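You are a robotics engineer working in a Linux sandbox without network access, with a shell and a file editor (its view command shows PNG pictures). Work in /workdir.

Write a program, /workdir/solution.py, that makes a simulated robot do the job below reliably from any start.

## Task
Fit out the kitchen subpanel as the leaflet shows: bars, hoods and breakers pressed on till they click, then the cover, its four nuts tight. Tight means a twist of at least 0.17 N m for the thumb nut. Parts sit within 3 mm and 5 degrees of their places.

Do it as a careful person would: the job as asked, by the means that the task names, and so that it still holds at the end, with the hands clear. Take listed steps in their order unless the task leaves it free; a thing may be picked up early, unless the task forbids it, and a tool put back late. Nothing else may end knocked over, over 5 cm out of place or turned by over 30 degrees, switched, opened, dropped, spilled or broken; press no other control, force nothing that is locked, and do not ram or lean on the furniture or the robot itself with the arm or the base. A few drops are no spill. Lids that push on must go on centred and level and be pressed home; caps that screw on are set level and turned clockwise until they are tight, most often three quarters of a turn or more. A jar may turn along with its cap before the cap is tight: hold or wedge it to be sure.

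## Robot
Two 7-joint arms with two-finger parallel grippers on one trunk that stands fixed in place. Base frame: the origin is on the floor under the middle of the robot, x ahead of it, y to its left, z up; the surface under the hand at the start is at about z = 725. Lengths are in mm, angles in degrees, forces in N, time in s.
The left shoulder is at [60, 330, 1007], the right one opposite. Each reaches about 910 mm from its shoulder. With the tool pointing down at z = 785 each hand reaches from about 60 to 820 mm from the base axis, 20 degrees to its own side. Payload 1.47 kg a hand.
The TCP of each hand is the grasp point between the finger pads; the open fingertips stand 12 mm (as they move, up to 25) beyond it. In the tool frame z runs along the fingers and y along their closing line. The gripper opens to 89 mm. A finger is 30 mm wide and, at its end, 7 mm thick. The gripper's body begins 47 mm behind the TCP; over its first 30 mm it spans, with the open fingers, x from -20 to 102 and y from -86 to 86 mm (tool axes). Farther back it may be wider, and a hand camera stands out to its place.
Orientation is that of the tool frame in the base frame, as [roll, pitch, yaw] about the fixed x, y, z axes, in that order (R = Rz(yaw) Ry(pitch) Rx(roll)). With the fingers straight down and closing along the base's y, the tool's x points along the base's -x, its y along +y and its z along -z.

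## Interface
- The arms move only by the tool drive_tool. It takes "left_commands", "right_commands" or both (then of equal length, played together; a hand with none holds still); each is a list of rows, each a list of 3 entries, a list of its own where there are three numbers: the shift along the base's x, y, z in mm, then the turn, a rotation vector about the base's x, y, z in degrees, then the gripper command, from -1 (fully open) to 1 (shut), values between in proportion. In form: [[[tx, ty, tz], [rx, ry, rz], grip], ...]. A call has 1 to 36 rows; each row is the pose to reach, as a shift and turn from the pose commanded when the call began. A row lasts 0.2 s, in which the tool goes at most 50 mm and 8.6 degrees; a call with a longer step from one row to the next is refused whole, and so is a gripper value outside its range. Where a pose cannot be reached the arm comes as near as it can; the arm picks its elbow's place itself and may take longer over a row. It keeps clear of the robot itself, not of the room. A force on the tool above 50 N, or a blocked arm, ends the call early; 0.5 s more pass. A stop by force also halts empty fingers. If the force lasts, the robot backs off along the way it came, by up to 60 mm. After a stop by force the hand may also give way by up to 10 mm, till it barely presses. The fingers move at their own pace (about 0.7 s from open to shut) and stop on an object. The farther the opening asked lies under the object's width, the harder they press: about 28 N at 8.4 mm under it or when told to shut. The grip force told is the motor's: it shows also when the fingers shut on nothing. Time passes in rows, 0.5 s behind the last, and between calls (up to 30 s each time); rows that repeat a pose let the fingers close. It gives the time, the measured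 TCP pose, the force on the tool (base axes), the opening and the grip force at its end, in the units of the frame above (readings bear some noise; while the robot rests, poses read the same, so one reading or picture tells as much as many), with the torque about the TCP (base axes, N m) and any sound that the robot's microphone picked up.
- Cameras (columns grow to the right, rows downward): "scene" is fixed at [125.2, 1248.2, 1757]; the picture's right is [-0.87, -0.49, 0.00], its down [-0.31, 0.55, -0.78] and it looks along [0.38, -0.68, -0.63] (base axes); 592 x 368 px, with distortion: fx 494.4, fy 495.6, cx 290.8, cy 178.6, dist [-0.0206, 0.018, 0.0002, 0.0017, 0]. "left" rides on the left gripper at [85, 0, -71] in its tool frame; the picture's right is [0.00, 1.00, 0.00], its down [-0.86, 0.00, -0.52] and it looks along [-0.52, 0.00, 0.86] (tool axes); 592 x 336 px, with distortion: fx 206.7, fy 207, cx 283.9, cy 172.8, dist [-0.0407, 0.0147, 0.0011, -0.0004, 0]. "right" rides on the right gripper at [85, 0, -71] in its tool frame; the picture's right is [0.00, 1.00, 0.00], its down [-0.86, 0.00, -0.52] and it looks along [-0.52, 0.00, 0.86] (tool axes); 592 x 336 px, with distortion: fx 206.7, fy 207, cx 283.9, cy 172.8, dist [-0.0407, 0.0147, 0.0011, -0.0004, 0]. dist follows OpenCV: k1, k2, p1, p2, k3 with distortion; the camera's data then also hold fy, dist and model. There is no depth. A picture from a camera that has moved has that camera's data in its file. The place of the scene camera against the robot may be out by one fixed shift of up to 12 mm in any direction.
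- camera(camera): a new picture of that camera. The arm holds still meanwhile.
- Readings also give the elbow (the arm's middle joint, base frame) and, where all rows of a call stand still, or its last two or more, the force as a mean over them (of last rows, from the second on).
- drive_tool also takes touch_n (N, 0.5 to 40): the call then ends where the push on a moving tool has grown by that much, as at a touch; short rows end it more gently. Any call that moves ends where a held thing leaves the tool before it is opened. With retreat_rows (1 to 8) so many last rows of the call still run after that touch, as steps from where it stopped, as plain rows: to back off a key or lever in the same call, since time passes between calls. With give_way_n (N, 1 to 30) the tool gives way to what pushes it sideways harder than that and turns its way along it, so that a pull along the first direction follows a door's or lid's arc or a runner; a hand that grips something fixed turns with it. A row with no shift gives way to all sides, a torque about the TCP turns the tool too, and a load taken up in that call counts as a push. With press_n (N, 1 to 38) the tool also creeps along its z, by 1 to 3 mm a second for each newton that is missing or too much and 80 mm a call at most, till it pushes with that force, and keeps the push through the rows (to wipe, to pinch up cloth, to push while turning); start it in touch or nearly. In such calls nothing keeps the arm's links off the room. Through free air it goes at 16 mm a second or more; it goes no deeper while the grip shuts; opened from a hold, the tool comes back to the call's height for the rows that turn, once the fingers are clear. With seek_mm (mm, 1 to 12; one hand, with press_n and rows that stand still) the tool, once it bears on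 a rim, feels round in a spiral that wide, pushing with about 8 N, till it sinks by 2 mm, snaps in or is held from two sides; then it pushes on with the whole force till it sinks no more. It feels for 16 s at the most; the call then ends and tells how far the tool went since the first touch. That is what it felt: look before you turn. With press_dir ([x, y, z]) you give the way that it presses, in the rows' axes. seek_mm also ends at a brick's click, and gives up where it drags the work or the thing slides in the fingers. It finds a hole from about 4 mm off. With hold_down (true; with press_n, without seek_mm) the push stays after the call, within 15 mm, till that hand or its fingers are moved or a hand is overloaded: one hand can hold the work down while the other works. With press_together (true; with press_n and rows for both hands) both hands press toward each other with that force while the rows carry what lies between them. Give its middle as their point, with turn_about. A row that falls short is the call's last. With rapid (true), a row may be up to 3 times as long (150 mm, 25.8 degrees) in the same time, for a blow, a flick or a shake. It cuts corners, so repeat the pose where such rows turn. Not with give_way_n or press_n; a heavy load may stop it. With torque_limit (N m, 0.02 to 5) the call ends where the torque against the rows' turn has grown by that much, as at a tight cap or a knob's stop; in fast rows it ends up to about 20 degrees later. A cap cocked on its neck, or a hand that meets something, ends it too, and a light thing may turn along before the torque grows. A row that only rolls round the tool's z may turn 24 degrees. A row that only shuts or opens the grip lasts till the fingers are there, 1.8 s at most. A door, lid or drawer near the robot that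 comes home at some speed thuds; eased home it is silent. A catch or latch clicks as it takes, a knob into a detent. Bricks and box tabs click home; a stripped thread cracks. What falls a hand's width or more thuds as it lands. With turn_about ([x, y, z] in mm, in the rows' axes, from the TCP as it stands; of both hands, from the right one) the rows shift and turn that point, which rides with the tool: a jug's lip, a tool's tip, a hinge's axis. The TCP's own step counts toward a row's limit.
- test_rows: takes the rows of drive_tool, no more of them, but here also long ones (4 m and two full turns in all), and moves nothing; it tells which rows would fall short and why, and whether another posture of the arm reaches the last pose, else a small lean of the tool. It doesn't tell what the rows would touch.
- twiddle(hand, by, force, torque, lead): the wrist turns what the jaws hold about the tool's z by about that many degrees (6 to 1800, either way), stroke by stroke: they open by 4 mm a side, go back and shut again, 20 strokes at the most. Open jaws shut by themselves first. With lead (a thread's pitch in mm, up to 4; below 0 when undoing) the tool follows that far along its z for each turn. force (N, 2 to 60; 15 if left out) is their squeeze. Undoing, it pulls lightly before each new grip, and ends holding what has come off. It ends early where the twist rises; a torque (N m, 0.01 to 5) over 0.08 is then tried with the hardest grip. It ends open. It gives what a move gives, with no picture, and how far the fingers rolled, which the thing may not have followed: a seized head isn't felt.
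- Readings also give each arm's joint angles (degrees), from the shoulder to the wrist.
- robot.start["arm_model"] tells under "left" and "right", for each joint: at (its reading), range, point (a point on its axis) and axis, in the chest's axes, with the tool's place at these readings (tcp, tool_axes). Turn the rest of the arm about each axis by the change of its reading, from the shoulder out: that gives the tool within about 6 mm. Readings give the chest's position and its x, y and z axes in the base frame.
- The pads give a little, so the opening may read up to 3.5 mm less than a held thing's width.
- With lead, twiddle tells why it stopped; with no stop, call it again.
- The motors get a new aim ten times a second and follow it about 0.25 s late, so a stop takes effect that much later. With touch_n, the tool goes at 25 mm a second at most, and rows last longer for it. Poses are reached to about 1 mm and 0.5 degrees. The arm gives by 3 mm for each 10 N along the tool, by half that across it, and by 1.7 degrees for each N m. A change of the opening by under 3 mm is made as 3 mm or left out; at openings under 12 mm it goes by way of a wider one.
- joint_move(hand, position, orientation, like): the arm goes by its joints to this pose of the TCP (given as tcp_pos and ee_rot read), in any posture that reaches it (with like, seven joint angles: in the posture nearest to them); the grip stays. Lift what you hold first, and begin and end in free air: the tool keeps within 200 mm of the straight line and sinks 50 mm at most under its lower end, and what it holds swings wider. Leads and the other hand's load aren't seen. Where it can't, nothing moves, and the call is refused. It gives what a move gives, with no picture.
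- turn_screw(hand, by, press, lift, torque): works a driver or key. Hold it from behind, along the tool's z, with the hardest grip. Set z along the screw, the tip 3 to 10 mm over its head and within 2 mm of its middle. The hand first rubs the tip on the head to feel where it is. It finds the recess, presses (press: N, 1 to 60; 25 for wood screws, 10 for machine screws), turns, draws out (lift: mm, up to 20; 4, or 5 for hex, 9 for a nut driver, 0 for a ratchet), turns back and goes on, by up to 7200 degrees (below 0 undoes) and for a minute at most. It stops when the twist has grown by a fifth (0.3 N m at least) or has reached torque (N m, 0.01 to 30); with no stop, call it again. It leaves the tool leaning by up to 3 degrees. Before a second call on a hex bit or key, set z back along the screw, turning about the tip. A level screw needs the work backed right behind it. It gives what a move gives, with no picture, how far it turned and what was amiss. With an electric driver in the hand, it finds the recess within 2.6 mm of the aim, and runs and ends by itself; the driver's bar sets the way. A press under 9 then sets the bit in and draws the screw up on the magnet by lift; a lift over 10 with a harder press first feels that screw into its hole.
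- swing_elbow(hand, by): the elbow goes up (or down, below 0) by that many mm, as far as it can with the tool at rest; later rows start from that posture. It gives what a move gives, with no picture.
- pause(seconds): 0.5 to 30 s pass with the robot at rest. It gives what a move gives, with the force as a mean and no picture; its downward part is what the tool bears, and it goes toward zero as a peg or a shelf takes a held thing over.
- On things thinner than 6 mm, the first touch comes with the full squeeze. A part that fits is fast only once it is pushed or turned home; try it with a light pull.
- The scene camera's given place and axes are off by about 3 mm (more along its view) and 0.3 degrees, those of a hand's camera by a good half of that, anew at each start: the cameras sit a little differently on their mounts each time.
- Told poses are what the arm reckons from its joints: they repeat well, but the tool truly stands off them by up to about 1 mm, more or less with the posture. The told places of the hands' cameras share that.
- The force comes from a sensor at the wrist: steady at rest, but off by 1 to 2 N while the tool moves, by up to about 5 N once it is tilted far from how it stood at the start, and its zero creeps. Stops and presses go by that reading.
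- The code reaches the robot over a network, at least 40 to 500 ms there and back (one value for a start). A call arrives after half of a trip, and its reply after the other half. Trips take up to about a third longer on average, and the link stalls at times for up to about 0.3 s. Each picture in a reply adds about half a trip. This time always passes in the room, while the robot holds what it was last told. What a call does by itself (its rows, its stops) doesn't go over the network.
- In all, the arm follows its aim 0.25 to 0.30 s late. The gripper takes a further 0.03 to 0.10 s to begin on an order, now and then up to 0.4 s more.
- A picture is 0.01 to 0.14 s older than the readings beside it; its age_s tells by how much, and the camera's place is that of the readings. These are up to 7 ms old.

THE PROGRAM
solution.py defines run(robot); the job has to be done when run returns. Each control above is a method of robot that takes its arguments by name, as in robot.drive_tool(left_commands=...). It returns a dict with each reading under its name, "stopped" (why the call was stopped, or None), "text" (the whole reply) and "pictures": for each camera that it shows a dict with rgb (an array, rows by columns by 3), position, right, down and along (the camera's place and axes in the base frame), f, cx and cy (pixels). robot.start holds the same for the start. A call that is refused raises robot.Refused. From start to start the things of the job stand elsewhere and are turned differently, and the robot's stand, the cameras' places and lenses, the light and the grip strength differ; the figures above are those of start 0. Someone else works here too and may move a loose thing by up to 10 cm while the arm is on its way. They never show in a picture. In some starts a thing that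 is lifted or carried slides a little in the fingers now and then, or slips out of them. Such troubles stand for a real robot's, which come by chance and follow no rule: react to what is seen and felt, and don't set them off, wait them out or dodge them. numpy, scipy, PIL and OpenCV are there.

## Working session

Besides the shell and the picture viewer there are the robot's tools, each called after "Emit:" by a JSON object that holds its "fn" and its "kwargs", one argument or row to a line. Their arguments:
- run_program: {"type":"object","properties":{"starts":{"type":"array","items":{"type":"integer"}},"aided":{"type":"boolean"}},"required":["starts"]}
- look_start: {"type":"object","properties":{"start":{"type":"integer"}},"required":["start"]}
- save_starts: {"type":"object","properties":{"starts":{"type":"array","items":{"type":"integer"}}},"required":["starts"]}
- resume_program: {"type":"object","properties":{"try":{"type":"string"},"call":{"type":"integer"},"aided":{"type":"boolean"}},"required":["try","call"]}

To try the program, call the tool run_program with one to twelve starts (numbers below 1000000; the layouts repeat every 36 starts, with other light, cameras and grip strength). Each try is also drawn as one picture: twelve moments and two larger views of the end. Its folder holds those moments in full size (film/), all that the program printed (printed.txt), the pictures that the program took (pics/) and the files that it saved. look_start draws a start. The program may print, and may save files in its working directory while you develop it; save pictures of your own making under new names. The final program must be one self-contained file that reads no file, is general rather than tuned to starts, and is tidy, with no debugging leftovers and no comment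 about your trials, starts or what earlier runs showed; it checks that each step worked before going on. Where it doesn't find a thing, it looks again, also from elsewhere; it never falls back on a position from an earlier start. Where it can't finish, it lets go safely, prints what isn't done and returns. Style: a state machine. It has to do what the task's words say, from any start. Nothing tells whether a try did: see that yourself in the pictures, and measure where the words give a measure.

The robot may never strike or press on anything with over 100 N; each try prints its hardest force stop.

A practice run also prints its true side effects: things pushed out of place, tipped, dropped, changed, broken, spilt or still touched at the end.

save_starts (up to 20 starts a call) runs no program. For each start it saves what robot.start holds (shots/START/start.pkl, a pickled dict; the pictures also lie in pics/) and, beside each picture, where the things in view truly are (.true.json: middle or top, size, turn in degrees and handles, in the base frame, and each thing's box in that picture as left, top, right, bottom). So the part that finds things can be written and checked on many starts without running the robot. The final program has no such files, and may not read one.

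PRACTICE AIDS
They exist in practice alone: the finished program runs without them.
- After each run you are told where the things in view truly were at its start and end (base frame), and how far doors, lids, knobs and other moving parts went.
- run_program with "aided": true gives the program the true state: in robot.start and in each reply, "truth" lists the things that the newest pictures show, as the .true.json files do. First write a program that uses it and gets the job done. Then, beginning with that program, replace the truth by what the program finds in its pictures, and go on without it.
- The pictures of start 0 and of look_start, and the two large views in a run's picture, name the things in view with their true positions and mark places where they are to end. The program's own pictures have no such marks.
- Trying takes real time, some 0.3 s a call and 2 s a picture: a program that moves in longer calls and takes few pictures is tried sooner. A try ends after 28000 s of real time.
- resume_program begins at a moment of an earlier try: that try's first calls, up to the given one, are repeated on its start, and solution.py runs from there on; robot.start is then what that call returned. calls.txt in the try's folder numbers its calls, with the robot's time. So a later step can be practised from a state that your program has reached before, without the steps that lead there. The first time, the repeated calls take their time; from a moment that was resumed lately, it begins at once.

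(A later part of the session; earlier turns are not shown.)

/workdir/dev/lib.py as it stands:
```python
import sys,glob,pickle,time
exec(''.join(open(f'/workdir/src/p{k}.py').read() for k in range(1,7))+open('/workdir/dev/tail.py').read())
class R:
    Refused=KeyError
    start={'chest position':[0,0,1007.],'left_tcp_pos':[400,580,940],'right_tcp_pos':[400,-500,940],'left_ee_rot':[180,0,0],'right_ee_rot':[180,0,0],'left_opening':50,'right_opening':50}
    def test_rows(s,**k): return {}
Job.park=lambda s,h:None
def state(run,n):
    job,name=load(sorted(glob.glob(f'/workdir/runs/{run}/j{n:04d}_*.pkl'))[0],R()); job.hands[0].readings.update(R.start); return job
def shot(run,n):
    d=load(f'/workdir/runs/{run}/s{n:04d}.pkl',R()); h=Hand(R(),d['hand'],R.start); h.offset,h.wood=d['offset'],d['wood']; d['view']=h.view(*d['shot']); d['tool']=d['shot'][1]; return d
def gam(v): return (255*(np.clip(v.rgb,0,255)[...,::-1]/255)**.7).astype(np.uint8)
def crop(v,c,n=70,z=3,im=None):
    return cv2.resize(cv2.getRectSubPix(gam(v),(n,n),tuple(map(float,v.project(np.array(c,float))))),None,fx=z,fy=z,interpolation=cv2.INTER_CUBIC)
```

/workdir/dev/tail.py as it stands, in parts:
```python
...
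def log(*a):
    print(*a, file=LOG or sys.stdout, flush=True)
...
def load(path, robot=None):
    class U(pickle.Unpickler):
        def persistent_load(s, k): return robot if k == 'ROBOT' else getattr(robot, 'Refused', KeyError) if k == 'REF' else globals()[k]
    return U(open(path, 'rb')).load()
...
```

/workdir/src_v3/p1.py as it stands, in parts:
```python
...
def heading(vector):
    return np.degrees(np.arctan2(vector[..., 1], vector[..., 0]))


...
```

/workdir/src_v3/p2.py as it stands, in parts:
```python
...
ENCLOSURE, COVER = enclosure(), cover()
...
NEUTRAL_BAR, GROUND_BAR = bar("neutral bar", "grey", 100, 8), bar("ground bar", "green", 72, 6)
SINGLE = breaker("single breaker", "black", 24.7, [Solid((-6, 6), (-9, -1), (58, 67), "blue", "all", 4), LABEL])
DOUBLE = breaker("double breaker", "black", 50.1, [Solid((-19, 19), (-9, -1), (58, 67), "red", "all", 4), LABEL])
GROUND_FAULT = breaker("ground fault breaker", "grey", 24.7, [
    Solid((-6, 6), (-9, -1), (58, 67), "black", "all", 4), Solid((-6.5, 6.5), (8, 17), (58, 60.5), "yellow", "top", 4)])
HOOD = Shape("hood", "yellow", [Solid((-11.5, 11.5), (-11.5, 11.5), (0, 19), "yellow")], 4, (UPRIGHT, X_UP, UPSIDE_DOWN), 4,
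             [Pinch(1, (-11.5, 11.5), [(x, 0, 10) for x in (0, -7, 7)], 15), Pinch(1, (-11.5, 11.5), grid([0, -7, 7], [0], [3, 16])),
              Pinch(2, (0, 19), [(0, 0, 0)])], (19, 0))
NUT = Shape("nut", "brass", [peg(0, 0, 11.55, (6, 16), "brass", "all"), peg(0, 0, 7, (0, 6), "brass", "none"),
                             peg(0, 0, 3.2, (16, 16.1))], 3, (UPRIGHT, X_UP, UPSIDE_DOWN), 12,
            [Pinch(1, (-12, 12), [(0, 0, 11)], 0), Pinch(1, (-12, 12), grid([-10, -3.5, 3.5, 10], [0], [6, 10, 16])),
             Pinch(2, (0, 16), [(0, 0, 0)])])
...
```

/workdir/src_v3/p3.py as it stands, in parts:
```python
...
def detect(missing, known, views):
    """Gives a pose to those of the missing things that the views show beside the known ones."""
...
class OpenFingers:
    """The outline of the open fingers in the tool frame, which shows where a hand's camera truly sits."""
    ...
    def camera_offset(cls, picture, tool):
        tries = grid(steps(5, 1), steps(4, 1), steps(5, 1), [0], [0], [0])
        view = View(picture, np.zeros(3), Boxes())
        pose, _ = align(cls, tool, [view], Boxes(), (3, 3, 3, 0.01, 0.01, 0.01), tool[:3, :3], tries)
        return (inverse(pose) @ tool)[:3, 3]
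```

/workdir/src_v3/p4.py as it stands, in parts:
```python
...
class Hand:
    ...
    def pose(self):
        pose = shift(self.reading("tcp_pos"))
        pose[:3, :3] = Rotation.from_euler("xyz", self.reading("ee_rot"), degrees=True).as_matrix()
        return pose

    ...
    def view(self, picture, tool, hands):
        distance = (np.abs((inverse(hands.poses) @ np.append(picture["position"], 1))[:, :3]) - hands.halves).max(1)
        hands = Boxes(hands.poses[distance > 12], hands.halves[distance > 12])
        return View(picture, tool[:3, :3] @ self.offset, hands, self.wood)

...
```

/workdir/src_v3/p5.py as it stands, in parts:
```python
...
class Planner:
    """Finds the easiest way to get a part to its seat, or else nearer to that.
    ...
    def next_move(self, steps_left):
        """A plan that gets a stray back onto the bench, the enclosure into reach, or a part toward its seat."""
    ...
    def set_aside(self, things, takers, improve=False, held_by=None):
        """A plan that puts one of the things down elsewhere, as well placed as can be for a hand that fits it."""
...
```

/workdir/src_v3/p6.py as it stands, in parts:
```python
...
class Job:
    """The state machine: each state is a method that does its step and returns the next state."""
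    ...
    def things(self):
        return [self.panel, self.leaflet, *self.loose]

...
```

```bash
cd /workdir && cat dev/tail.py; export OMP_NUM_THREADS=1 OPENBLAS_NUM_THREADS=1; cat > /tmp/t48.py <<'EOF'
exec(open('/workdir/dev/lib.py').read())
import resource,sys
run=sys.argv[1]
ns=[int(p[-8:-4]) for p in sorted(glob.glob(f'/workdir/runs/{run}/s0*.pkl'))][:10]
def mem(): return resource.getrusage(resource.RUSAGE_SELF).ru_maxrss//1024
print('start',mem())
ds=[load(f'/workdir/runs/{run}/s{n:04d}.pkl',R()) for n in ns]
job=Job(R()); views=[]
for hand in job.hands[::-1]:
    shots=[d['shot'] for d in ds if d['hand']==hand.name]
    hand.offset = np.median([OpenFingers.camera_offset(picture, tool) for picture, tool, _ in shots], 0)
    hand.wood = np.median([np.log(rgb[0] / rgb[2]) for rgb in (hand.view(*shot).bench + 5 for shot in shots)])
    views += [hand.view(*shot) for shot in shots]
t=time.time(); print('views',mem())
detect([job.panel], [], views); print('panel',mem(),time.time()-t)
detect(job.things[1:], [job.panel], views); print('all',mem(),time.time()-t)
print([t.shape.name for t in job.missing])
p=Planner(job).next_move(job.steps); print('plan',mem(),time.time()-t)
EOF
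python3 /tmp/t48.py 022_start48; python3 /tmp/t48.py 022_start49
```

```text
# ================= development only
import pickle, sys, os, time, traceback
np.set_printoptions(precision=1, suppress=True, linewidth=200)
LOG = None
def log(*a):
    print(*a, file=LOG or sys.stdout, flush=True)
class Proxy:
    def __init__(s, robot, n=0): s._r, s.n, s.start, s.Refused, s.last = robot, n, robot.start, robot.Refused, robot.start
    def __getattr__(s, name):
        def f(**kw):
            s.n += 1
            try: r = getattr(s._r, name)(**kw)
            except s.Refused as e: log(s.n, 'REFUSED', name, e); raise
            if name == 'test_rows':
                if 'every row' not in r['text']: log(s.n, 'test', r['text'][:260].replace('\n', ' | '))
                return r
            s.last = r
            if name == 'camera': return r
            h = kw.get('hand') or ('left' if 'left_commands' in kw else 'right'); rows = kw.get(h + '_commands', [])
            opt = {k: v for k, v in kw.items() if not k.endswith('commands') and k not in ('hand', 'press_dir', 'like', 'position', 'orientation')}
            extra = [l for l in r['text'].split('\n') if not l.startswith(('left', 'right', 'chest', 't:'))]
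            log(f"{s.n} t{r['t']:.0f} {h[0]} {name[:5]}{len(rows)}", opt or '', np.array(r[h + '_tcp_pos']), 'F', np.array(r[h + '_contact_force']), 'T', r[h + '_ft_torque'], 'o', r[h + '_opening'], 'q', [int(q) for q in r[h + '_joint angles']], ' | '.join(extra))
            return r
        return f
def _named(): return {k: v for k, v in globals().items() if isinstance(v, (type, Shape)) and (isinstance(v, Shape) or v.__module__ == Job.__module__)}
def dump(obj, path):
    ids = {id(v): k for k, v in _named().items()}
    class P(pickle.Pickler):
        def persistent_id(s, o): return 'ROBOT' if isinstance(o, Proxy) else 'REF' if isinstance(o, type) and o.__name__ == 'Refused' else ids.get(id(o))
    with open(path, 'wb') as f: P(f).dump(obj)
def load(path, robot=None):
    class U(pickle.Unpickler):
        def persistent_load(s, k): return robot if k == 'ROBOT' else getattr(robot, 'Refused', KeyError) if k == 'REF' else globals()[k]
    return U(open(path, 'rb')).load()
_align = align; STATE = {'n': 0, 'quiet': False, 'job': None}
TRUE = {'enclosure': 'subpanel enclosure', 'cover': 'panel cover', 'hood': 'lug hood', 'nut': 'thumb nut'}
def overlay(view, model, pose, blockers, Zm=2):
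    im = cv2.resize((255 * (np.clip(view.rgb, 0, 255)[..., ::-1] / 255) ** .7).astype(np.uint8), None, fx=Zm, fy=Zm, interpolation=cv2.INTER_CUBIC)
    P = apply(pose, model.edges[0]); P = P[view.shows(P)]
    if len(P): P = P[~(blockers + view.hands + model.cores.at(pose)).hide(view.eye, P)]
    for q in view.project(P): cv2.circle(im, tuple(np.round((q * Zm + (Zm - 1) / 2) * 16).astype(int)), 10, (0, 255, 0), -1, cv2.LINE_AA, 4)
    return im
def align(model, pose, views, blockers, spread, axes=np.eye(3), tries=None):
    new, met = _align(model, pose, views, blockers, spread, axes, tries)
    job = STATE['job']
    if job and tries is not None and isinstance(model, Shape):
        robot = job.hands[0].robot; STATE['n'] += 1; c = apply(new, model.middle)
        th = [t for t in robot.last.get('truth') or [] if t['name'] == TRUE.get(model.name, model.name)]
        e = min([c - t['centre'] for t in th], key=norm) if th else ''
        name = f"a{robot.n:04d}_{model.name.split()[0]}"
        log('   align', name, f'met {met:.2f}', 'moved', (c - apply(pose, model.middle)) @ axes, turn_of(new @ inverse(pose)) @ axes, 'err', e if len(e) == 0 or model.name == 'enclosure' else e @ axes, f'yaw {heading(new[:3, 0]):.2f}', (lambda t: (t['yaw'], t['tilt']))(min(th, key=lambda t: norm(c - t['centre']))) if th else '')
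        cv2.imwrite(name + '.jpg', overlay(views[0], model, new, blockers))
    return new, met
_find_stray = find_stray
def find_stray(shape, backdrops, obstacles):
    merit, pose = _find_stray(shape, backdrops, obstacles); job = STATE['job']
    if job and pose is not None:
        c = apply(pose, shape.middle); robot = job.hands[0].robot
        th = [t for t in robot.last.get('truth') or [] if t['name'] == TRUE.get(shape.name, shape.name)]
        log('   stray', shape.name, f'merit {merit:.2f}', c, 'err', min([c - t['centre'] for t in th], key=norm) if th else '')
        v = min((b.view for b in backdrops), key=lambda v: norm(v.project(c) - (296, 130)))
        cv2.imwrite(f'f{robot.n:04d}_{shape.name.split()[0]}.jpg', overlay(v, shape, pose, Boxes()))
    return merit, pose
_shoot = Hand.shoot
def shoot(self):
    r = _shoot(self)
    if STATE['job']: dump(dict(shot=r, hand=self.name, offset=self.offset, wood=self.wood, truth=self.robot.last.get('truth'), things=[(t.shape.name, t.pose) for t in STATE['job'].things], steps=STATE['job'].steps), f's{self.robot.n:04d}.pkl')
    return r
Hand.shoot = shoot
def describe(p):
    d = lambda T: f"{T[:3, 3]} tilt {tilt_of(T):.0f}"
    s = f"PLAN {p.thing.shape.name} {p.hand.name} cost {p.cost:.1f} w{p.grasp.width:.0f} at {d(p.pose @ p.grasp.pose)} up {p.pose[2, :3]} -> "
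    if p.site is not None: s += f"HO {p.site[:3, 3]} g2 {p.second.pose[:3, 3]} "
    return s + f"{p.seat} {d(p.goal @ (p.second or p.grasp).pose)} up {p.goal[2, :3]}"
def run(robot):
    global LOG
    LOG = open('log.txt', 'w'); robot = Proxy(robot)
    if RESUME:
        robot.n = int(RESUME.split('j')[-1][:4]); job, name = load(RESUME, robot); state = getattr(job, name)
        job.hands[0].readings.update({k: v for k, v in robot.start.items()})
    else:
        job = Job(robot); state = job.survey
    STATE['job'] = job; t0 = time.time()
    import io, contextlib
    if 'experiment' in globals(): state = experiment(job, state)
    while state:
        if state.__name__ in STOP(job): break
        for k in ('pictures', 'truth', 'arm_model'): job.hands[0].readings.pop(k, None)
        job.panel.shape.__dict__.pop('skin', None) if job.panel.shape is not ENCLOSURE and False else None
        dump((job, state.__name__), f'j{robot.n:04d}_{state.__name__}.pkl')
        log(f'== {robot.n} {state.__name__} real {time.time() - t0:.0f} cpu {time.process_time():.0f}')
        out = io.StringIO()
        try:
            with contextlib.redirect_stdout(out): nxt = job.step(state)
        except Exception:
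            log(traceback.format_exc()); print(traceback.format_exc()[-700:]); break
        if out.getvalue(): log('!!', out.getvalue().strip()); print(robot.n, out.getvalue().strip()[:150])
        if state == job.choose and nxt in (job.pick, job.fish): log(describe(job.plan))
        if state == job.search: log('strays', [(t.shape.name, (inverse(job.panel.pose) @ t.pose @ shift(t.shape.middle))[:3, 3], t.middle, t.pose[2, :3]) for t in job.loose if t.astray], 'missing', len(job.missing))
        if state == job.survey: log([(t.shape.name[:8], None if t.pose is None else t.middle.round().tolist()) for t in job.things], [h.offset for h in job.hands])
        state = nxt
    print('left:', sum(map(len, job.steps)), 't', robot.last.get('t'), 'real', round(time.time() - t0))
start 91
views 122
panel 397 1.4076695442199707
all 397 8.966188907623291
[]
start 91
views 123
panel 397 1.1974380016326904
all 403 9.833134889602661
[]Traceback (most recent call last):
  File "/tmp/t48.py", line 18, in <module>
    p=Planner(job).next_move(job.steps); print('plan',mem(),time.time()-t)
  File "<string>", line 1257, in next_move
  File "<string>", line 1417, in pull
TypeError: 'NoneType' object is not subscriptable
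Traceback (most recent call last):
  File "/tmp/t48.py", line 18, in <module>
    p=Planner(job).next_move(job.steps); print('plan',mem(),time.time()-t)
  File "<string>", line 1257, in next_move
  File "<string>", line 1417, in pull
TypeError: 'NoneType' object is not subscriptable
```

```bash
cd /workdir && (dmesg 2>&1 | tail -5); cat /sys/fs/cgroup/memory.events /sys/fs/cgroup/memory.max /sys/fs/cgroup/memory.peak 2>&1; ls -la --time-style=full-iso runs/022_start4[89] runs/022_start5[01] | grep -E "log.txt|first|second|s0004|s0024|printed|solution|start"; df -h /workdir /tmp | cat; du -sh runs; nproc; ulimit -a | head -20
```

```text
bash: line 181: dmesg: command not found
cat: /sys/fs/cgroup/memory.events: No such file or directory
cat: /sys/fs/cgroup/memory.max: No such file or directory
cat: /sys/fs/cgroup/memory.peak: No such file or directory
runs/022_start48:
-rw-r--r--  1 agent agent    1647 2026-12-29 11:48:48.126635739 +0000 log.txt
-rw-r--r--  1 agent agent       0 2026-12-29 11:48:20.655802901 +0000 printed.txt
-rw-r--r--  1 agent agent  605041 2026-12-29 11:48:26.508211757 +0000 s0004.pkl
-rw-r--r--  1 agent agent  605040 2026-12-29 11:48:48.828632172 +0000 s0024.pkl
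-rw-r--r--  1 agent agent  106961 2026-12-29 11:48:20.244888217 +0000 solution.py
runs/022_start49:
-rw-r--r--  1 agent agent  607444 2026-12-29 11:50:11.338205074 +0000 first.pkl
-rw-r--r--  1 agent agent   14955 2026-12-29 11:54:43.903010120 +0000 log.txt
-rw-r--r--  1 agent agent      25 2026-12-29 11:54:44.498216595 +0000 printed.txt
-rw-r--r--  1 agent agent  605041 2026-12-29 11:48:40.615161977 +0000 s0004.pkl
-rw-r--r--  1 agent agent  605040 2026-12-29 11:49:02.921359281 +0000 s0024.pkl
-rw-r--r--  1 agent agent  608720 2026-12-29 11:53:39.613356197 +0000 second.pkl
-rw-r--r--  1 agent agent  106961 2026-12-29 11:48:34.012117614 +0000 solution.py
runs/022_start50:
-rw-r--r--  1 agent agent  607444 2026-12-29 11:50:14.486778279 +0000 first.pkl
-rw-r--r--  1 agent agent   15185 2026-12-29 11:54:28.503096296 +0000 log.txt
-rw-r--r--  1 agent agent      25 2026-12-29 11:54:29.206215950 +0000 printed.txt
-rw-r--r--  1 agent agent  605041 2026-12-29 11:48:56.530201918 +0000 s0004.pkl
-rw-r--r--  1 agent agent  605040 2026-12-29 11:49:21.502202972 +0000 s0024.pkl
-rw-r--r--  1 agent agent  608764 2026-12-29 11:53:23.630213184 +0000 second.pkl
-rw-r--r--  1 agent agent  106961 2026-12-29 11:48:48.962134237 +0000 solution.py
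runs/022_start51:
-rw-r--r--  1 agent agent  607444 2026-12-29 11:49:22.709894675 +0000 first.pkl
-rw-r--r--  1 agent agent   13584 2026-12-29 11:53:49.286214266 +0000 log.txt
-rw-r--r--  1 agent agent      25 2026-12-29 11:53:50.014214297 +0000 printed.txt
-rw-r--r--  1 agent agent  605041 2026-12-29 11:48:26.895409634 +0000 s0004.pkl
-rw-r--r--  1 agent agent  605040 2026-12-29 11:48:52.761060624 +0000 s0024.pkl
-rw-r--r--  1 agent agent  609226 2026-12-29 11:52:43.006374978 +0000 second.pkl
-rw-r--r--  1 agent agent  106961 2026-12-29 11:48:19.923812977 +0000 solution.py
Filesystem      Size  Used Avail Use% Mounted on
/dev/vda        252G  9.2G   72G  12% /
/dev/vda        252G  9.2G   72G  12% /
7.1G	runs
2
real-time non-blocking time  (microseconds, -R) unlimited
core file size              (blocks, -c) 0
data seg size               (kbytes, -d) unlimited
scheduling priority                 (-e) 0
file size                   (blocks, -f) unlimited
pending signals                     (-i) 15873
max locked memory           (kbytes, -l) 8192
max memory size             (kbytes, -m) unlimited
open files                          (-n) 20000
pipe size                (512 bytes, -p) 8
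POSIX message queues         (bytes, -q) 819200
real-time priority                  (-r) 0
stack size                  (kbytes, -s) 8192
cpu time                   (seconds, -t) unlimited
max user processes                  (-u) 15873
virtual memory              (kbytes, -v) unlimited
file locks                          (-x) unlimited
```

```bash
cd /workdir && export OMP_NUM_THREADS=1 OPENBLAS_NUM_THREADS=1; cat dev/sim.py; cat > /tmp/m.py <<'EOF'
exec(open('/workdir/dev/lib.py').read())
import resource,sys,tracemalloc
def mem(): return resource.getrusage(resource.RUSAGE_SELF).ru_maxrss//1024
job,_=load(f'/workdir/runs/022_start51/first.pkl',R()); job.hands[0].readings.update(R.start)
print(mem())
for s in (NEUTRAL_BAR,GROUND_BAR,HOOD,NUT,SINGLE,DOUBLE,GROUND_FAULT,COVER):
    t=time.time(); n=len(s.grasps); print(s.name,n,mem(),round(time.time()-t,1))
tracemalloc.start()
for thing in [t for t in job.loose if t.shape in (NUT, HOOD,SINGLE)][::2]:
    tracemalloc.reset_peak()
    P = Planner(job); t=time.time(); p=P.set_aside([thing], job.hands); print(thing.shape.name,mem(),tracemalloc.get_traced_memory()[1]>>20,round(time.time()-t,1))
EOF
python3 /tmp/m.py
```

```text
"""Offline dry run of the planner on detected layouts: moves are taken as done."""
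import sys,pickle,time
exec(''.join(open(f'/workdir/src/p{k}.py').read() for k in range(1,7))+open('/workdir/dev/tail.py').read())
class R:
    Refused=KeyError
    start={'chest position':[0,0,1007.],'left_tcp_pos':[400,580,940],'right_tcp_pos':[400,-500,940],'left_ee_rot':[180,0,0],'right_ee_rot':[180,0,0],'left_opening':50,'right_opening':50}
    def test_rows(s,**k): return {}
def layout(s,job):
    for t,(n,P) in zip(job.things,pickle.load(open(f'/tmp/det{s}.pkl','rb'))): t.pose=P
V='-v' in sys.argv
if __name__=='__main__':
  for s in [int(a) for a in sys.argv[1:] if a.isdigit()]:
    job=Job(R()); layout(s,job); t0=time.time(); out=[]
    c=boxes_of([job.panel,*job.loose]).corners().reshape(-1,3)[:,:2]; job.area=np.array([c.min(0),c.max(0)])
    while job.steps:
        try: st=job.choose()
        except Setback as e: out.append(f'FAIL {e}'); break
        if st!=job.pick: out.append('GIVEUP'); break
        p=job.plan
        if V: print(describe(p))
        n=p.thing.shape.name; n=''.join(w[0] for w in n.split()).upper()
        if p.seat:
            out.append(f"{n}{'' if p.site is None else '>'}{p.hand.name[0]}{p.cost:.0f}")
            job.loose.remove(p.thing); job.panel.shape=job.panel.shape.joined(p.thing.shape,p.seat); job.steps[0].remove((p.thing.shape,p.seat)); job.steps=[x for x in job.steps if x]; job.plans=0
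        else:
            out.append(f"[{n.lower()}{p.hand.name[0]}{p.cost:.0f}{(p.goal-p.pose)[:2,3].round() if p.thing is job.panel else ''}]"); p.thing.pose=p.goal
    print(s,f'{time.time()-t0:.0f}s',' '.join(out),flush=True)
91
neutral bar 1266 96 0.9
ground bar 1542 96 0.8
hood 1736 96 0.1
nut 1564 96 0.5
single breaker 754 96 0.2
double breaker 786 96 0.2
ground fault breaker 754 96 0.2
cover 42 96 0.0
hood 115 23 0.9
single breaker 120 27 0.5
single breaker 120 27 0.5
nut 120 23 0.9
nut 120 24 1.0
```

```bash
cd /workdir && for s in 48 49 50 51 52 53 54 55 56 57 58 59; do echo $s $(stat -c '%y' runs/022_start$s/solution.py runs/022_start$s/s0024.pkl runs/022_start$s/first.pkl runs/022_start$s/printed.txt runs/022_start$s/film 2>/dev/null| cut -c12-19); done; unset OMP_NUM_THREADS OPENBLAS_NUM_THREADS; sed -i '/next_move/d' /tmp/t48.py; for k in 1 2 3 4; do python3 /tmp/t48.py 022_start48 | tr '\n' ' ' & done; wait; python3 -c "import cv2;print(cv2.__version__, cv2.getNumThreads())"
```

```text
48 11:48:20 11:48:48 11:48:20 11:49:40
49 11:48:34 11:49:02 11:50:11 11:54:44 11:54:58
50 11:48:48 11:49:21 11:50:14 11:54:29 11:54:37
51 11:48:19 11:48:52 11:49:22 11:53:50 11:54:03
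52 11:48:21 11:48:49 11:49:52 11:53:44 11:53:57
53 11:48:49 11:49:24 11:50:13 11:54:49 11:55:03
54 11:48:19 11:48:47 11:49:41 11:54:27 11:54:35
55 11:48:47 11:49:17 11:50:13 11:54:40 11:54:49
56 11:48:34 11:49:07 11:50:11 11:54:17 11:54:25
57 11:48:45 11:49:14 11:50:04 11:54:30 11:54:38
58 11:48:33 11:49:03 11:50:11 11:54:19 11:54:32
59 11:48:32 11:48:59 11:49:57 11:54:17 11:54:25
start 91 views 122 panel 397 4.824098825454712 all 397 20.364113807678223 [] start 91 views 123 panel 397 3.030306100845337 all 397 21.3689923286438 [] start 91 views 123 panel 397 4.449198961257935 all 397 22.708503484725952 [] start 91 views 123 panel 397 5.062692165374756 all 397 24.002795934677124 [] 4.12.0 2
```

```bash
cd /workdir && grep -nE "^(PLAN|strays|!!|   stray)|snap|pop|thud" runs/021_start103/log.txt | cut -c1-250 | sed -n 1,70p
```

```text
20:PLAN enclosure left cost 0.8 w3 at [585.7 160.2 796.5] tilt 0 up [0. 0. 1.] -> None [575.7 200.2 796.5] tilt 0 up [0. 0. 1.]
34:PLAN neutral bar right cost 11.2 w22 at [446.9 218.3 755. ] tilt 0 up [0. 1. 0.] -> HO [520.  102.6 862.6] g2 [12.  0. 32.] (-55, 53, 34) [731.5 253.5 791. ] tilt 0 up [0. 0. 1.]
65:64 t111 l drive5 {'press_n': 22, 'give_way_n': 1} [732.1 252.2 791.5] F [-1.6  0.4 19.1] T [0.18, 0.01, -0.06] o 18.0 q [-3, 54, 16, 66, -14, 61, -79] heard: snap
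73:PLAN ground bar right cost 12.3 w72 at [521.6 221.6 751.3] tilt 15 up [ 0. -1.  0.] -> HO [520.  101.7 863.6] g2 [-0.  0. 32.] (65, 53, 34) [726.5 120.1 791. ] tilt 0 up [0. 0. 1.]
104:96 t170 l drive5 {'press_n': 22, 'give_way_n': 1} [726.6 119.5 791.7] F [-0.6  0.1 19.4] T [0.02, 0.13, -0.01] o 18.0 q [14, 59, 5, 56, -4, 64, -73] heard: snap
112:PLAN hood left cost 4.2 w23 at [403.9 -54.5 752.9] tilt 0 up [0. 0. 1.] -> (-116, -11, 35.5) [669.  304.5 788.4] tilt 0 up [0. 0. 1.]
130:115 t206 l drive5 {'press_n': 30, 'give_way_n': 1} [670.3 302.7 788.9] F [-0.4  0.5 28. ] T [-0.04, 0.04, 0.0] o 22.8 q [-8, 40, 13, 91, -11, 49, 6] heard: snap
139:PLAN hood left cost 5.1 w23 at [458.7 -31.  752.9] tilt 0 up [0. 0. 1.] -> (-116, -59, 35.5) [628.7 304.  788.4] tilt 0 up [0. 0. 1.]
159:137 t260 l drive5 {'press_n': 30, 'give_way_n': 1} [625.9 304.9 788.3] F [-0.6  0.  28.1] T [0.0, 0.22, 0.02] o 23.2 q [-12, 33, 17, 102, -12, 46, 9] heard: snap
168:PLAN double breaker right cost 9.9 w76 at [ 800.2 -255.1  759.5] tilt 15 up [1. 0. 0.] -> HO [520.  -26.6 849.6] g2 [-0.   0.  71.4] (-52.3, -35, 16) [643.5 240.3 812.4] tilt 0 up [0. 0. 1.]
200:171 t321 l drive5 {'press_n': 38, 'give_way_n': 1} [641.6 241.6 810.4] F [ 0.   0.8 32.4] T [0.0, 0.12, -0.05] o 44.0 q [5, 33, 3, 97, -4, 49, -80] heard: snap
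210:PLAN ground fault breaker right cost 10.9 w76 at [ 534.7 -371.1  747.1] tilt 0 up [1. 0. 0.] -> HO [ 531.8 -240.5  846.3] g2 [ 5.   0.  71.4] (-14.200000000000003, -35, 16) [639.9 199.2 812.4] tilt 0 up [0. 0. 1.]
236:201 t373 l drive14 {'touch_n': 4.0} [640.1 198.7 813.7] F [ 0.1 -1.3 -0.1] T [0.28, 0.15, -0.02] o 44.0 q [23, 34, -12, 96, 8, 50, -84] heard: snap | stopped in row 14 (left hand): the force on the tool changed by as much as was asked; the comman
245:PLAN ground fault breaker right cost 11.8 w76 at [ 754.4 -121.6  749.6] tilt 15 up [1. 0. 0.] -> HO [ 533.3 -243.   849.6] g2 [-0.   0.  71.4] (62.0, -35, 16) [636.9 128.1 812.4] tilt 0 up [0. 0. 1.]
275:232 t431 l drive5 {'press_n': 30, 'give_way_n': 1} [637.7 127.  812.8] F [-2.6  0.7 27.8] T [0.08, 0.08, 0.02] o 44.0 q [32, 38, -15, 90, 11, 52, -79] heard: snap
285:PLAN single breaker right cost 10.5 w76 at [493.   49.4 747.1] tilt 0 up [-1.  0.  0.] -> HO [508.2  89.4 846.3] g2 [ 5.   0.  71.4] (11.199999999999989, -35, 16) [638.4 173.9 812.4] tilt 0 up [0. 0. 1.]
314:265 t500 l drive5 {'press_n': 10, 'seek_mm': 4} [640.2 174.2 825.2] F [-0.5  0.   1.1] T [0.0, 0.0, 0.01] o 44.0 q [-11, 38, 32, 93, -22, 54, -63] the left tool went since the first touch: [0.2, 1.0, 0.0] | heard: pop | stopped in row 5 (left han
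328:!! Setback in insert: the single breaker doesn't go into its seat
356:PLAN single breaker left cost 7.5 w44 at [448.  154.5 796.4] tilt 0 up [0. 0. 1.] -> (11.199999999999989, -35, 16) [639.1 173.5 812.4] tilt 0 up [0. 0. 1.]
374:322 t619 l drive5 {'press_n': 30, 'give_way_n': 1} [639.4 170.7 812.1] F [-1.4  0.7 26.7] T [0.18, 0.01, -0.01] o 44.0 q [1, 36, 17, 93, -14, 52, 112] heard: snap
383:PLAN single breaker right cost 17.4 w76 at [ 606.4 -244.6  749.6] tilt 15 up [-1.  0.  0.] -> HO [509.8  92.3 843.4] g2 [-0.   0.  75.4] (36.599999999999994, -35, 16) [639.3 153.7 816.4] tilt 0 up [0. 0. 1.]
434:!! Setback in push: the single breaker doesn't click
470:   stray single breaker merit 1.26 [628.9 154.  783.1] err 
471:strays [('single breaker', array([ 35.8, -44.3,  58.1]), array([628.9, 154. , 783.1]), array([-0. , -0.3,  1. ]))] missing 0
474:PLAN single breaker left cost 9.6 w46 at [618.  154.  823.5] tilt 15 up [-0.  -0.3  1. ] -> None [450.8 230.8 800.3] tilt 2 up [-0.  0.  1.]
505:PLAN single breaker left cost 15.3 w44 at [450.1 232.  800.4] tilt 0 up [0. 0. 1.] -> (36.599999999999994, -35, 16) [638.4 153.3 816.4] tilt 0 up [0. 0. 1.]
526:480 t898 l drive5 {'press_n': 22, 'give_way_n': 1} [640.6 152.5 807.9] F [-1.2  1.4 22.3] T [-0.06, 0.28, 0.04] o 53.6 q [-1, 39, 22, 91, -18, 53, 116] heard: snap
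534:PLAN single breaker right cost 10.8 w76 at [ 485.6 -178.7  747.1] tilt 0 up [1. 0. 0.] -> HO [ 531.8 -240.5  846.3] g2 [ 5.   0.  71.4] (87.39999999999998, -35, 16) [637.4  98.  812.4] tilt 0 up [0. 0. 1.]
564:511 t958 l drive5 {'press_n': 30, 'give_way_n': 1} [637.   99.  811.6] F [-1.4  1.2 29. ] T [0.06, 0.24, 0.02] o 44.0 q [17, 39, 5, 87, -5, 53, -66] heard: snap
573:PLAN single breaker right cost 11.1 w76 at [621.1 -77.5 749.6] tilt 15 up [1. 0. 0.] -> HO [509.8  92.4 843.4] g2 [ 5.   0.  71.4] (112.79999999999998, -35, 16) [635.1  72.9 812.4] tilt 0 up [0. 0. 1.]
603:543 t1018 l drive5 {'press_n': 22, 'give_way_n': 1} [636.   71.6 812.4] F [ 0.6 -1.  19.2] T [0.12, 0.2, 0.03] o 44.0 q [31, 41, -9, 84, 8, 55, 107] heard: snap
612:PLAN nut left cost 4.0 w24 at [535.5 304.4 752.9] tilt 0 up [0. 0. 1.] -> None [472.4 297.  752.9] tilt 0 up [0. 0. 1.]
627:PLAN enclosure left cost 0.8 w3 at [571.8 192.3 796.5] tilt 0 up [0. 0. 1.] -> None [511.8 202.3 796.5] tilt 0 up [0. 0. 1.]
641:PLAN cover left cost 3.5 w70 at [589.1 570.4 749.5] tilt 0 up [0. 0. 1.] -> (0, 0, 63.5) [627.5 197.3 813. ] tilt 0 up [0. 0. 1.]
665:PLAN nut left cost 7.1 w24 at [ 454.6 -118.6  753.9] tilt 0 up [0. 0. 1.] -> (-143, -88, 65.5) [534.8 344.  819.4] tilt 0 up [0. 0. 1.]
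690:PLAN nut left cost 8.8 w24 at [499.9 -69.7 753.9] tilt 0 up [0. 0. 1.] -> (143, 88, 65.5) [699.3  51.1 819.4] tilt 0 up [0. 0. 1.]
716:PLAN nut right cost 7.3 w24 at [ 479.  -264.3  753.9] tilt 0 up [0. 0. 1.] -> (143, -88, 65.5) [523.4  57.  819.4] tilt 0 up [0. 0. 1.]
741:PLAN nut left cost 7.5 w24 at [475.8 296.6 753.9] tilt 0 up [0. 0. 1.] -> (-143, 88, 65.5) [712.9 335.2 819.4] tilt 0 up [0. 0. 1.]
760:!! Setback in screw: the nut isn't tight after 0 degrees: the jaws are shut, and hold nothing
782:PLAN nut left cost 46.8 w24 at [793.2 310.2 755.1] tilt 15 up [ 0.  0. -1.] -> None [639.4 437.  755.5] tilt 15 up [ 0.  0. -1.]
797:PLAN nut left cost 46.6 w24 at [636.4 439.7 756.6] tilt 30 up [ 0. -0. -1.] -> None [615.4 448.8 752.9] tilt 60 up [1. 0. 0.]
830:PLAN nut left cost 28.5 w24 at [628.6 438.5 761.8] tilt 45 up [1. 0. 0.] -> None [635.9 461.8 760.7] tilt 45 up [0. 0. 1.]
863:PLAN nut left cost 7.2 w24 at [635.6 440.3 753.9] tilt 0 up [0. 0. 1.] -> (-143, 88, 65.5) [709.9 337.4 819.4] tilt 0 up [0. 0. 1.]
889:!! The subpanel is fitted out.
```

```bash
cd /workdir && cat dev/tdet.py dev/ed.py; export OMP_NUM_THREADS=1 OPENBLAS_NUM_THREADS=1; python3 - <<'EOF'
exec(open('/workdir/dev/lib.py').read())
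d=shot('022_start49',8)
for t in d['truth']: print(t)
job,_=load(f'/workdir/runs/022_start49/first.pkl',R())
for t in job.things: print(t.shape.name,t.middle,t.pose[2,:3],heading(t.pose[:3,0]).round(),heading(t.pose[:3,1]).round(),heading(t.pose[:3,2]).round())
EOF
```

```text
import sys,pickle,time,json
exec(open('/workdir/src/p1.py').read()+open('/workdir/src/p2.py').read()+open('/workdir/src/p3.py').read())
np.set_printoptions(precision=1,suppress=True,linewidth=170)
def toolpose(r,h):
    T=shift(r[h+'_tcp_pos']); T[:3,:3]=Rotation.from_euler('xyz',r[h+'_ee_rot'],degrees=True).as_matrix(); return T
def mkview(p,wood=None,off=np.zeros(3)):
    r=p['read']; H=sum((gripper(r[h+'_opening']).at(toolpose(r,h)) for h in HANDS),Boxes())
    own=toolpose(r,p['cam']); eye=np.array(p['position'])
    keep=(np.abs((inverse(H.poses)@np.append(eye,1))[:,:3])-H.halves).max(1)>12
    return View(p,own[:3,:3]@off,Boxes(H.poses[keep],H.halves[keep]),wood)
def draw(view,things,Zm=2):
    im=cv2.resize((255*(np.clip(view.rgb,0,255)[...,::-1]/255)**.7).astype(np.uint8),None,fx=Zm,fy=Zm,interpolation=cv2.INTER_CUBIC)
    B=boxes_of(things,'cores')+view.hands
    for t in things:
        if t.pose is None: continue
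        P=apply(t.pose,t.shape.edges[0]); P=P[view.shows(P)]
        if not len(P): continue
        P=P[~B.hide(view.eye,P)]
        for q in view.project(P): cv2.circle(im,tuple(np.round((q*Zm+(Zm-1)/2)*16).astype(int)),10,(0,255,0),-1,cv2.LINE_AA,4)
    return im
def offsets(S): return {h:np.median([OpenFingers.camera_offset(p,toolpose(p['read'],h)) for p in S if p['cam']==h],0) for h in HANDS}
NAMES={'subpanel enclosure':ENCLOSURE,'panel cover':COVER,'neutral bar':NEUTRAL_BAR,'ground bar':GROUND_BAR,'lug hood':HOOD,'double breaker':DOUBLE,'ground fault breaker':GROUND_FAULT,'single breaker':SINGLE,'thumb nut':NUT}
if __name__=='__main__':
  for s in map(int,sys.argv[1:]):
    S=pickle.load(open(f'/workdir/runs/010_start{s}/shots.pkl','rb'))[:10]
    t0=time.time(); off=offsets(S); V=[mkview(p,None,off[p['cam']]) for p in S]
    things=[Thing(ENCLOSURE),Thing(LEAFLET)]+[Thing(sh) for st in STEPS for sh,_ in st]
    detect(things,[],V); t1=time.time()
    th=list({(t['name'],tuple(t['centre'])):t for p in S for t in p['truth']}.values()); out=[]
    for t in things:
        if t.pose is None: out.append('MISSING '+t.shape.name); continue
        m=Matcher(V,boxes_of([o for o in things if o is not t])); vs=m.best_views(t.middle*[1,1,0]+[0,0,740])
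        g,seen,whole=m.score(t.shape,t.pose[None],vs)[:,0]
        t.pose,sh=align(t.shape,t.pose,vs,boxes_of([o for o in things if o is not t],'cores'),[5,5,1,.5,.5,5])
        c=[x for x in th if NAMES.get(x['name']) is t.shape]
        if not c: out.append(f'{t.shape.name} {t.middle} {g/seen:.2f} {sh:.2f}'); continue
        x=min(c,key=lambda x:norm(x['centre']-t.middle)); e=(t.middle-x['centre'])*[1,1,t.shape is not ENCLOSURE]; open('/tmp/errs.txt','a').write(json.dumps([s,t.shape.name,*t.middle,*e])+'\n')
        out.append(f"{t.shape.name[:3]} {norm(e):.1f}{'!!!' if norm(e)>4 and t.shape is not NUT else ''}/{g/seen*10:.0f}/{sh*10:.0f}")
    print(s,f'{t1-t0:.1f}s',' | '.join(out))
    pickle.dump([(t.shape.name,t.pose) for t in things],open(f'/tmp/det{s}.pkl','wb'))
    cv2.imwrite(f'/workdir/v/det{s}.png',np.vstack([np.hstack([draw(V[k],things)[:,:] for k in row]) for row in ((6,2),(8,3))]))
def sub(f,a,b):
    f=f'/workdir/src/p{f}.py' if isinstance(f,int) else f
    s=open(f).read(); assert s.count(a)==1,(f,a[:60],s.count(a)); open(f,'w').write(s.replace(a,b))
def cut(f,a,z,b):
    """replace from a up to (not including) z"""
    f=f'/workdir/src/p{f}.py' if isinstance(f,int) else f
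    s=open(f).read(); assert s.count(a)==1,(f,a[:60],s.count(a)); i=s.index(a); j=s.index(z,i+1) if z else len(s); open(f,'w').write(s[:i]+b+s[j:])
{'name': 'subpanel enclosure', 'centre': [688.0, 121.0, 764.0], 'size': [320.0, 210.0, 78.0], 'yaw': -90.0, 'tilt': 0, 'foot_top_z': [725.0, 802.0]}
{'name': 'panel cover', 'centre': [611.0, 503.0, 739.0], 'size': [320.0, 210.0, 28.0], 'yaw': -145.0, 'tilt': 0, 'foot_top_z': [725.0, 753.0]}
{'name': 'neutral bar', 'centre': [534.0, 16.0, 736.0], 'size': [100.0, 18.0, 22.0], 'yaw': -99.0, 'tilt': 0, 'foot_top_z': [725.0, 747.0]}
{'name': 'ground bar', 'centre': [530.0, 207.0, 736.0], 'size': [72.0, 18.0, 22.0], 'yaw': -106.0, 'tilt': 0, 'foot_top_z': [725.0, 747.0]}
{'name': 'lug hood', 'centre': [401.0, -76.0, 734.0], 'size': [23.0, 23.0, 19.0], 'yaw': 92.0, 'tilt': 0, 'foot_top_z': [725.0, 744.0]}
{'name': 'lug hood', 'centre': [544.0, -73.0, 734.0], 'size': [23.0, 23.0, 19.0], 'yaw': 24.0, 'tilt': 0, 'foot_top_z': [725.0, 744.0]}
{'name': 'double breaker', 'centre': [891.0, -275.0, 750.0], 'size': [50.0, 76.0, 67.0], 'yaw': -32.0, 'tilt': 90, 'foot_top_z': [725.0, 775.0]}
{'name': 'ground fault breaker', 'centre': [408.0, 3.0, 737.0], 'size': [25.0, 76.0, 67.0], 'yaw': -113.0, 'tilt': 90, 'foot_top_z': [725.0, 750.0]}
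{'name': 'single breaker', 'centre': [582.0, -366.0, 737.0], 'size': [25.0, 76.0, 67.0], 'yaw': 119.0, 'tilt': 90, 'foot_top_z': [725.0, 750.0]}
{'name': 'single breaker', 'centre': [773.0, -240.0, 737.0], 'size': [25.0, 76.0, 67.0], 'yaw': 82.0, 'tilt': 90, 'foot_top_z': [725.0, 750.0]}
{'name': 'ground fault breaker', 'centre': [660.0, -107.0, 737.0], 'size': [25.0, 76.0, 67.0], 'yaw': 65.0, 'tilt': 90, 'foot_top_z': [725.0, 750.0]}
{'name': 'single breaker', 'centre': [464.0, -211.0, 737.0], 'size': [25.0, 76.0, 67.0], 'yaw': -31.0, 'tilt': 90, 'foot_top_z': [725.0, 750.0]}
{'name': 'single breaker', 'centre': [587.0, -269.0, 737.0], 'size': [25.0, 76.0, 67.0], 'yaw': -151.0, 'tilt': 90, 'foot_top_z': [725.0, 750.0]}
{'name': 'thumb nut', 'centre': [455.0, 256.0, 733.0], 'size': [25.0, 25.0, 16.0], 'yaw': 7.0, 'tilt': 0, 'foot_top_z': [725.0, 741.0]}
{'name': 'thumb nut', 'centre': [450.0, 168.0, 733.0], 'size': [25.0, 25.0, 16.0], 'yaw': 2.0, 'tilt': 0, 'foot_top_z': [725.0, 741.0]}
{'name': 'thumb nut', 'centre': [469.0, -88.0, 733.0], 'size': [25.0, 25.0, 16.0], 'yaw': 171.0, 'tilt': 0, 'foot_top_z': [725.0, 741.0]}
enclosure [687.5 121.8 757.5] [0. 0. 1.] -90.0 -0.0 0.0
leaflet [920.7  65.6 856.5] [ 0.  -0.5  0.9] -96.0 -6.0 -6.0
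neutral bar [533.3  17.  735.5] [0. 0. 1.] 81.0 171.0 0.0
ground bar [529.1 207.6 735.5] [0. 0. 1.] 75.0 165.0 0.0
hood [543.8 -71.5 734.5] [0. 0. 1.] 24.0 114.0 0.0
hood [400.4 -75.1 734.5] [0. 0. 1.] 1.0 91.0 0.0
double breaker [ 890.9 -272.4  750. ] [1. 0. 0.] 115.0 -155.0 -65.0
ground fault breaker [ 660.2 -105.   737.3] [1. 0. 0.] -147.0 -57.0 33.0
ground fault breaker [407.1   4.1 737.4] [1. 0. 0.] 66.0 156.0 -114.0
single breaker [ 587.4 -267.6  737.3] [1. 0. 0.] -5.0 85.0 175.0
single breaker [ 773.2 -237.5  737.3] [1. 0. 0.] -131.0 -41.0 49.0
single breaker [ 463.5 -209.3  737.4] [1. 0. 0.] 116.0 -154.0 -64.0
single breaker [ 582.4 -364.5  737.4] [1. 0. 0.] -95.0 -5.0 85.0
cover [610.6 503.7 739. ] [0. 0. 1.] -144.0 -54.0 0.0
nut [749.4 -87.  733. ] [0. 0. 1.] -3.0 87.0 0.0
nut [468.3 -86.5 733. ] [0. 0. 1.] 6.0 96.0 0.0
nut [454.6 257.5 733. ] [0. 0. 1.] 3.0 93.0 0.0
nut [450.  169.8 733. ] [0. 0. 1.] -3.0 87.0 0.0
```

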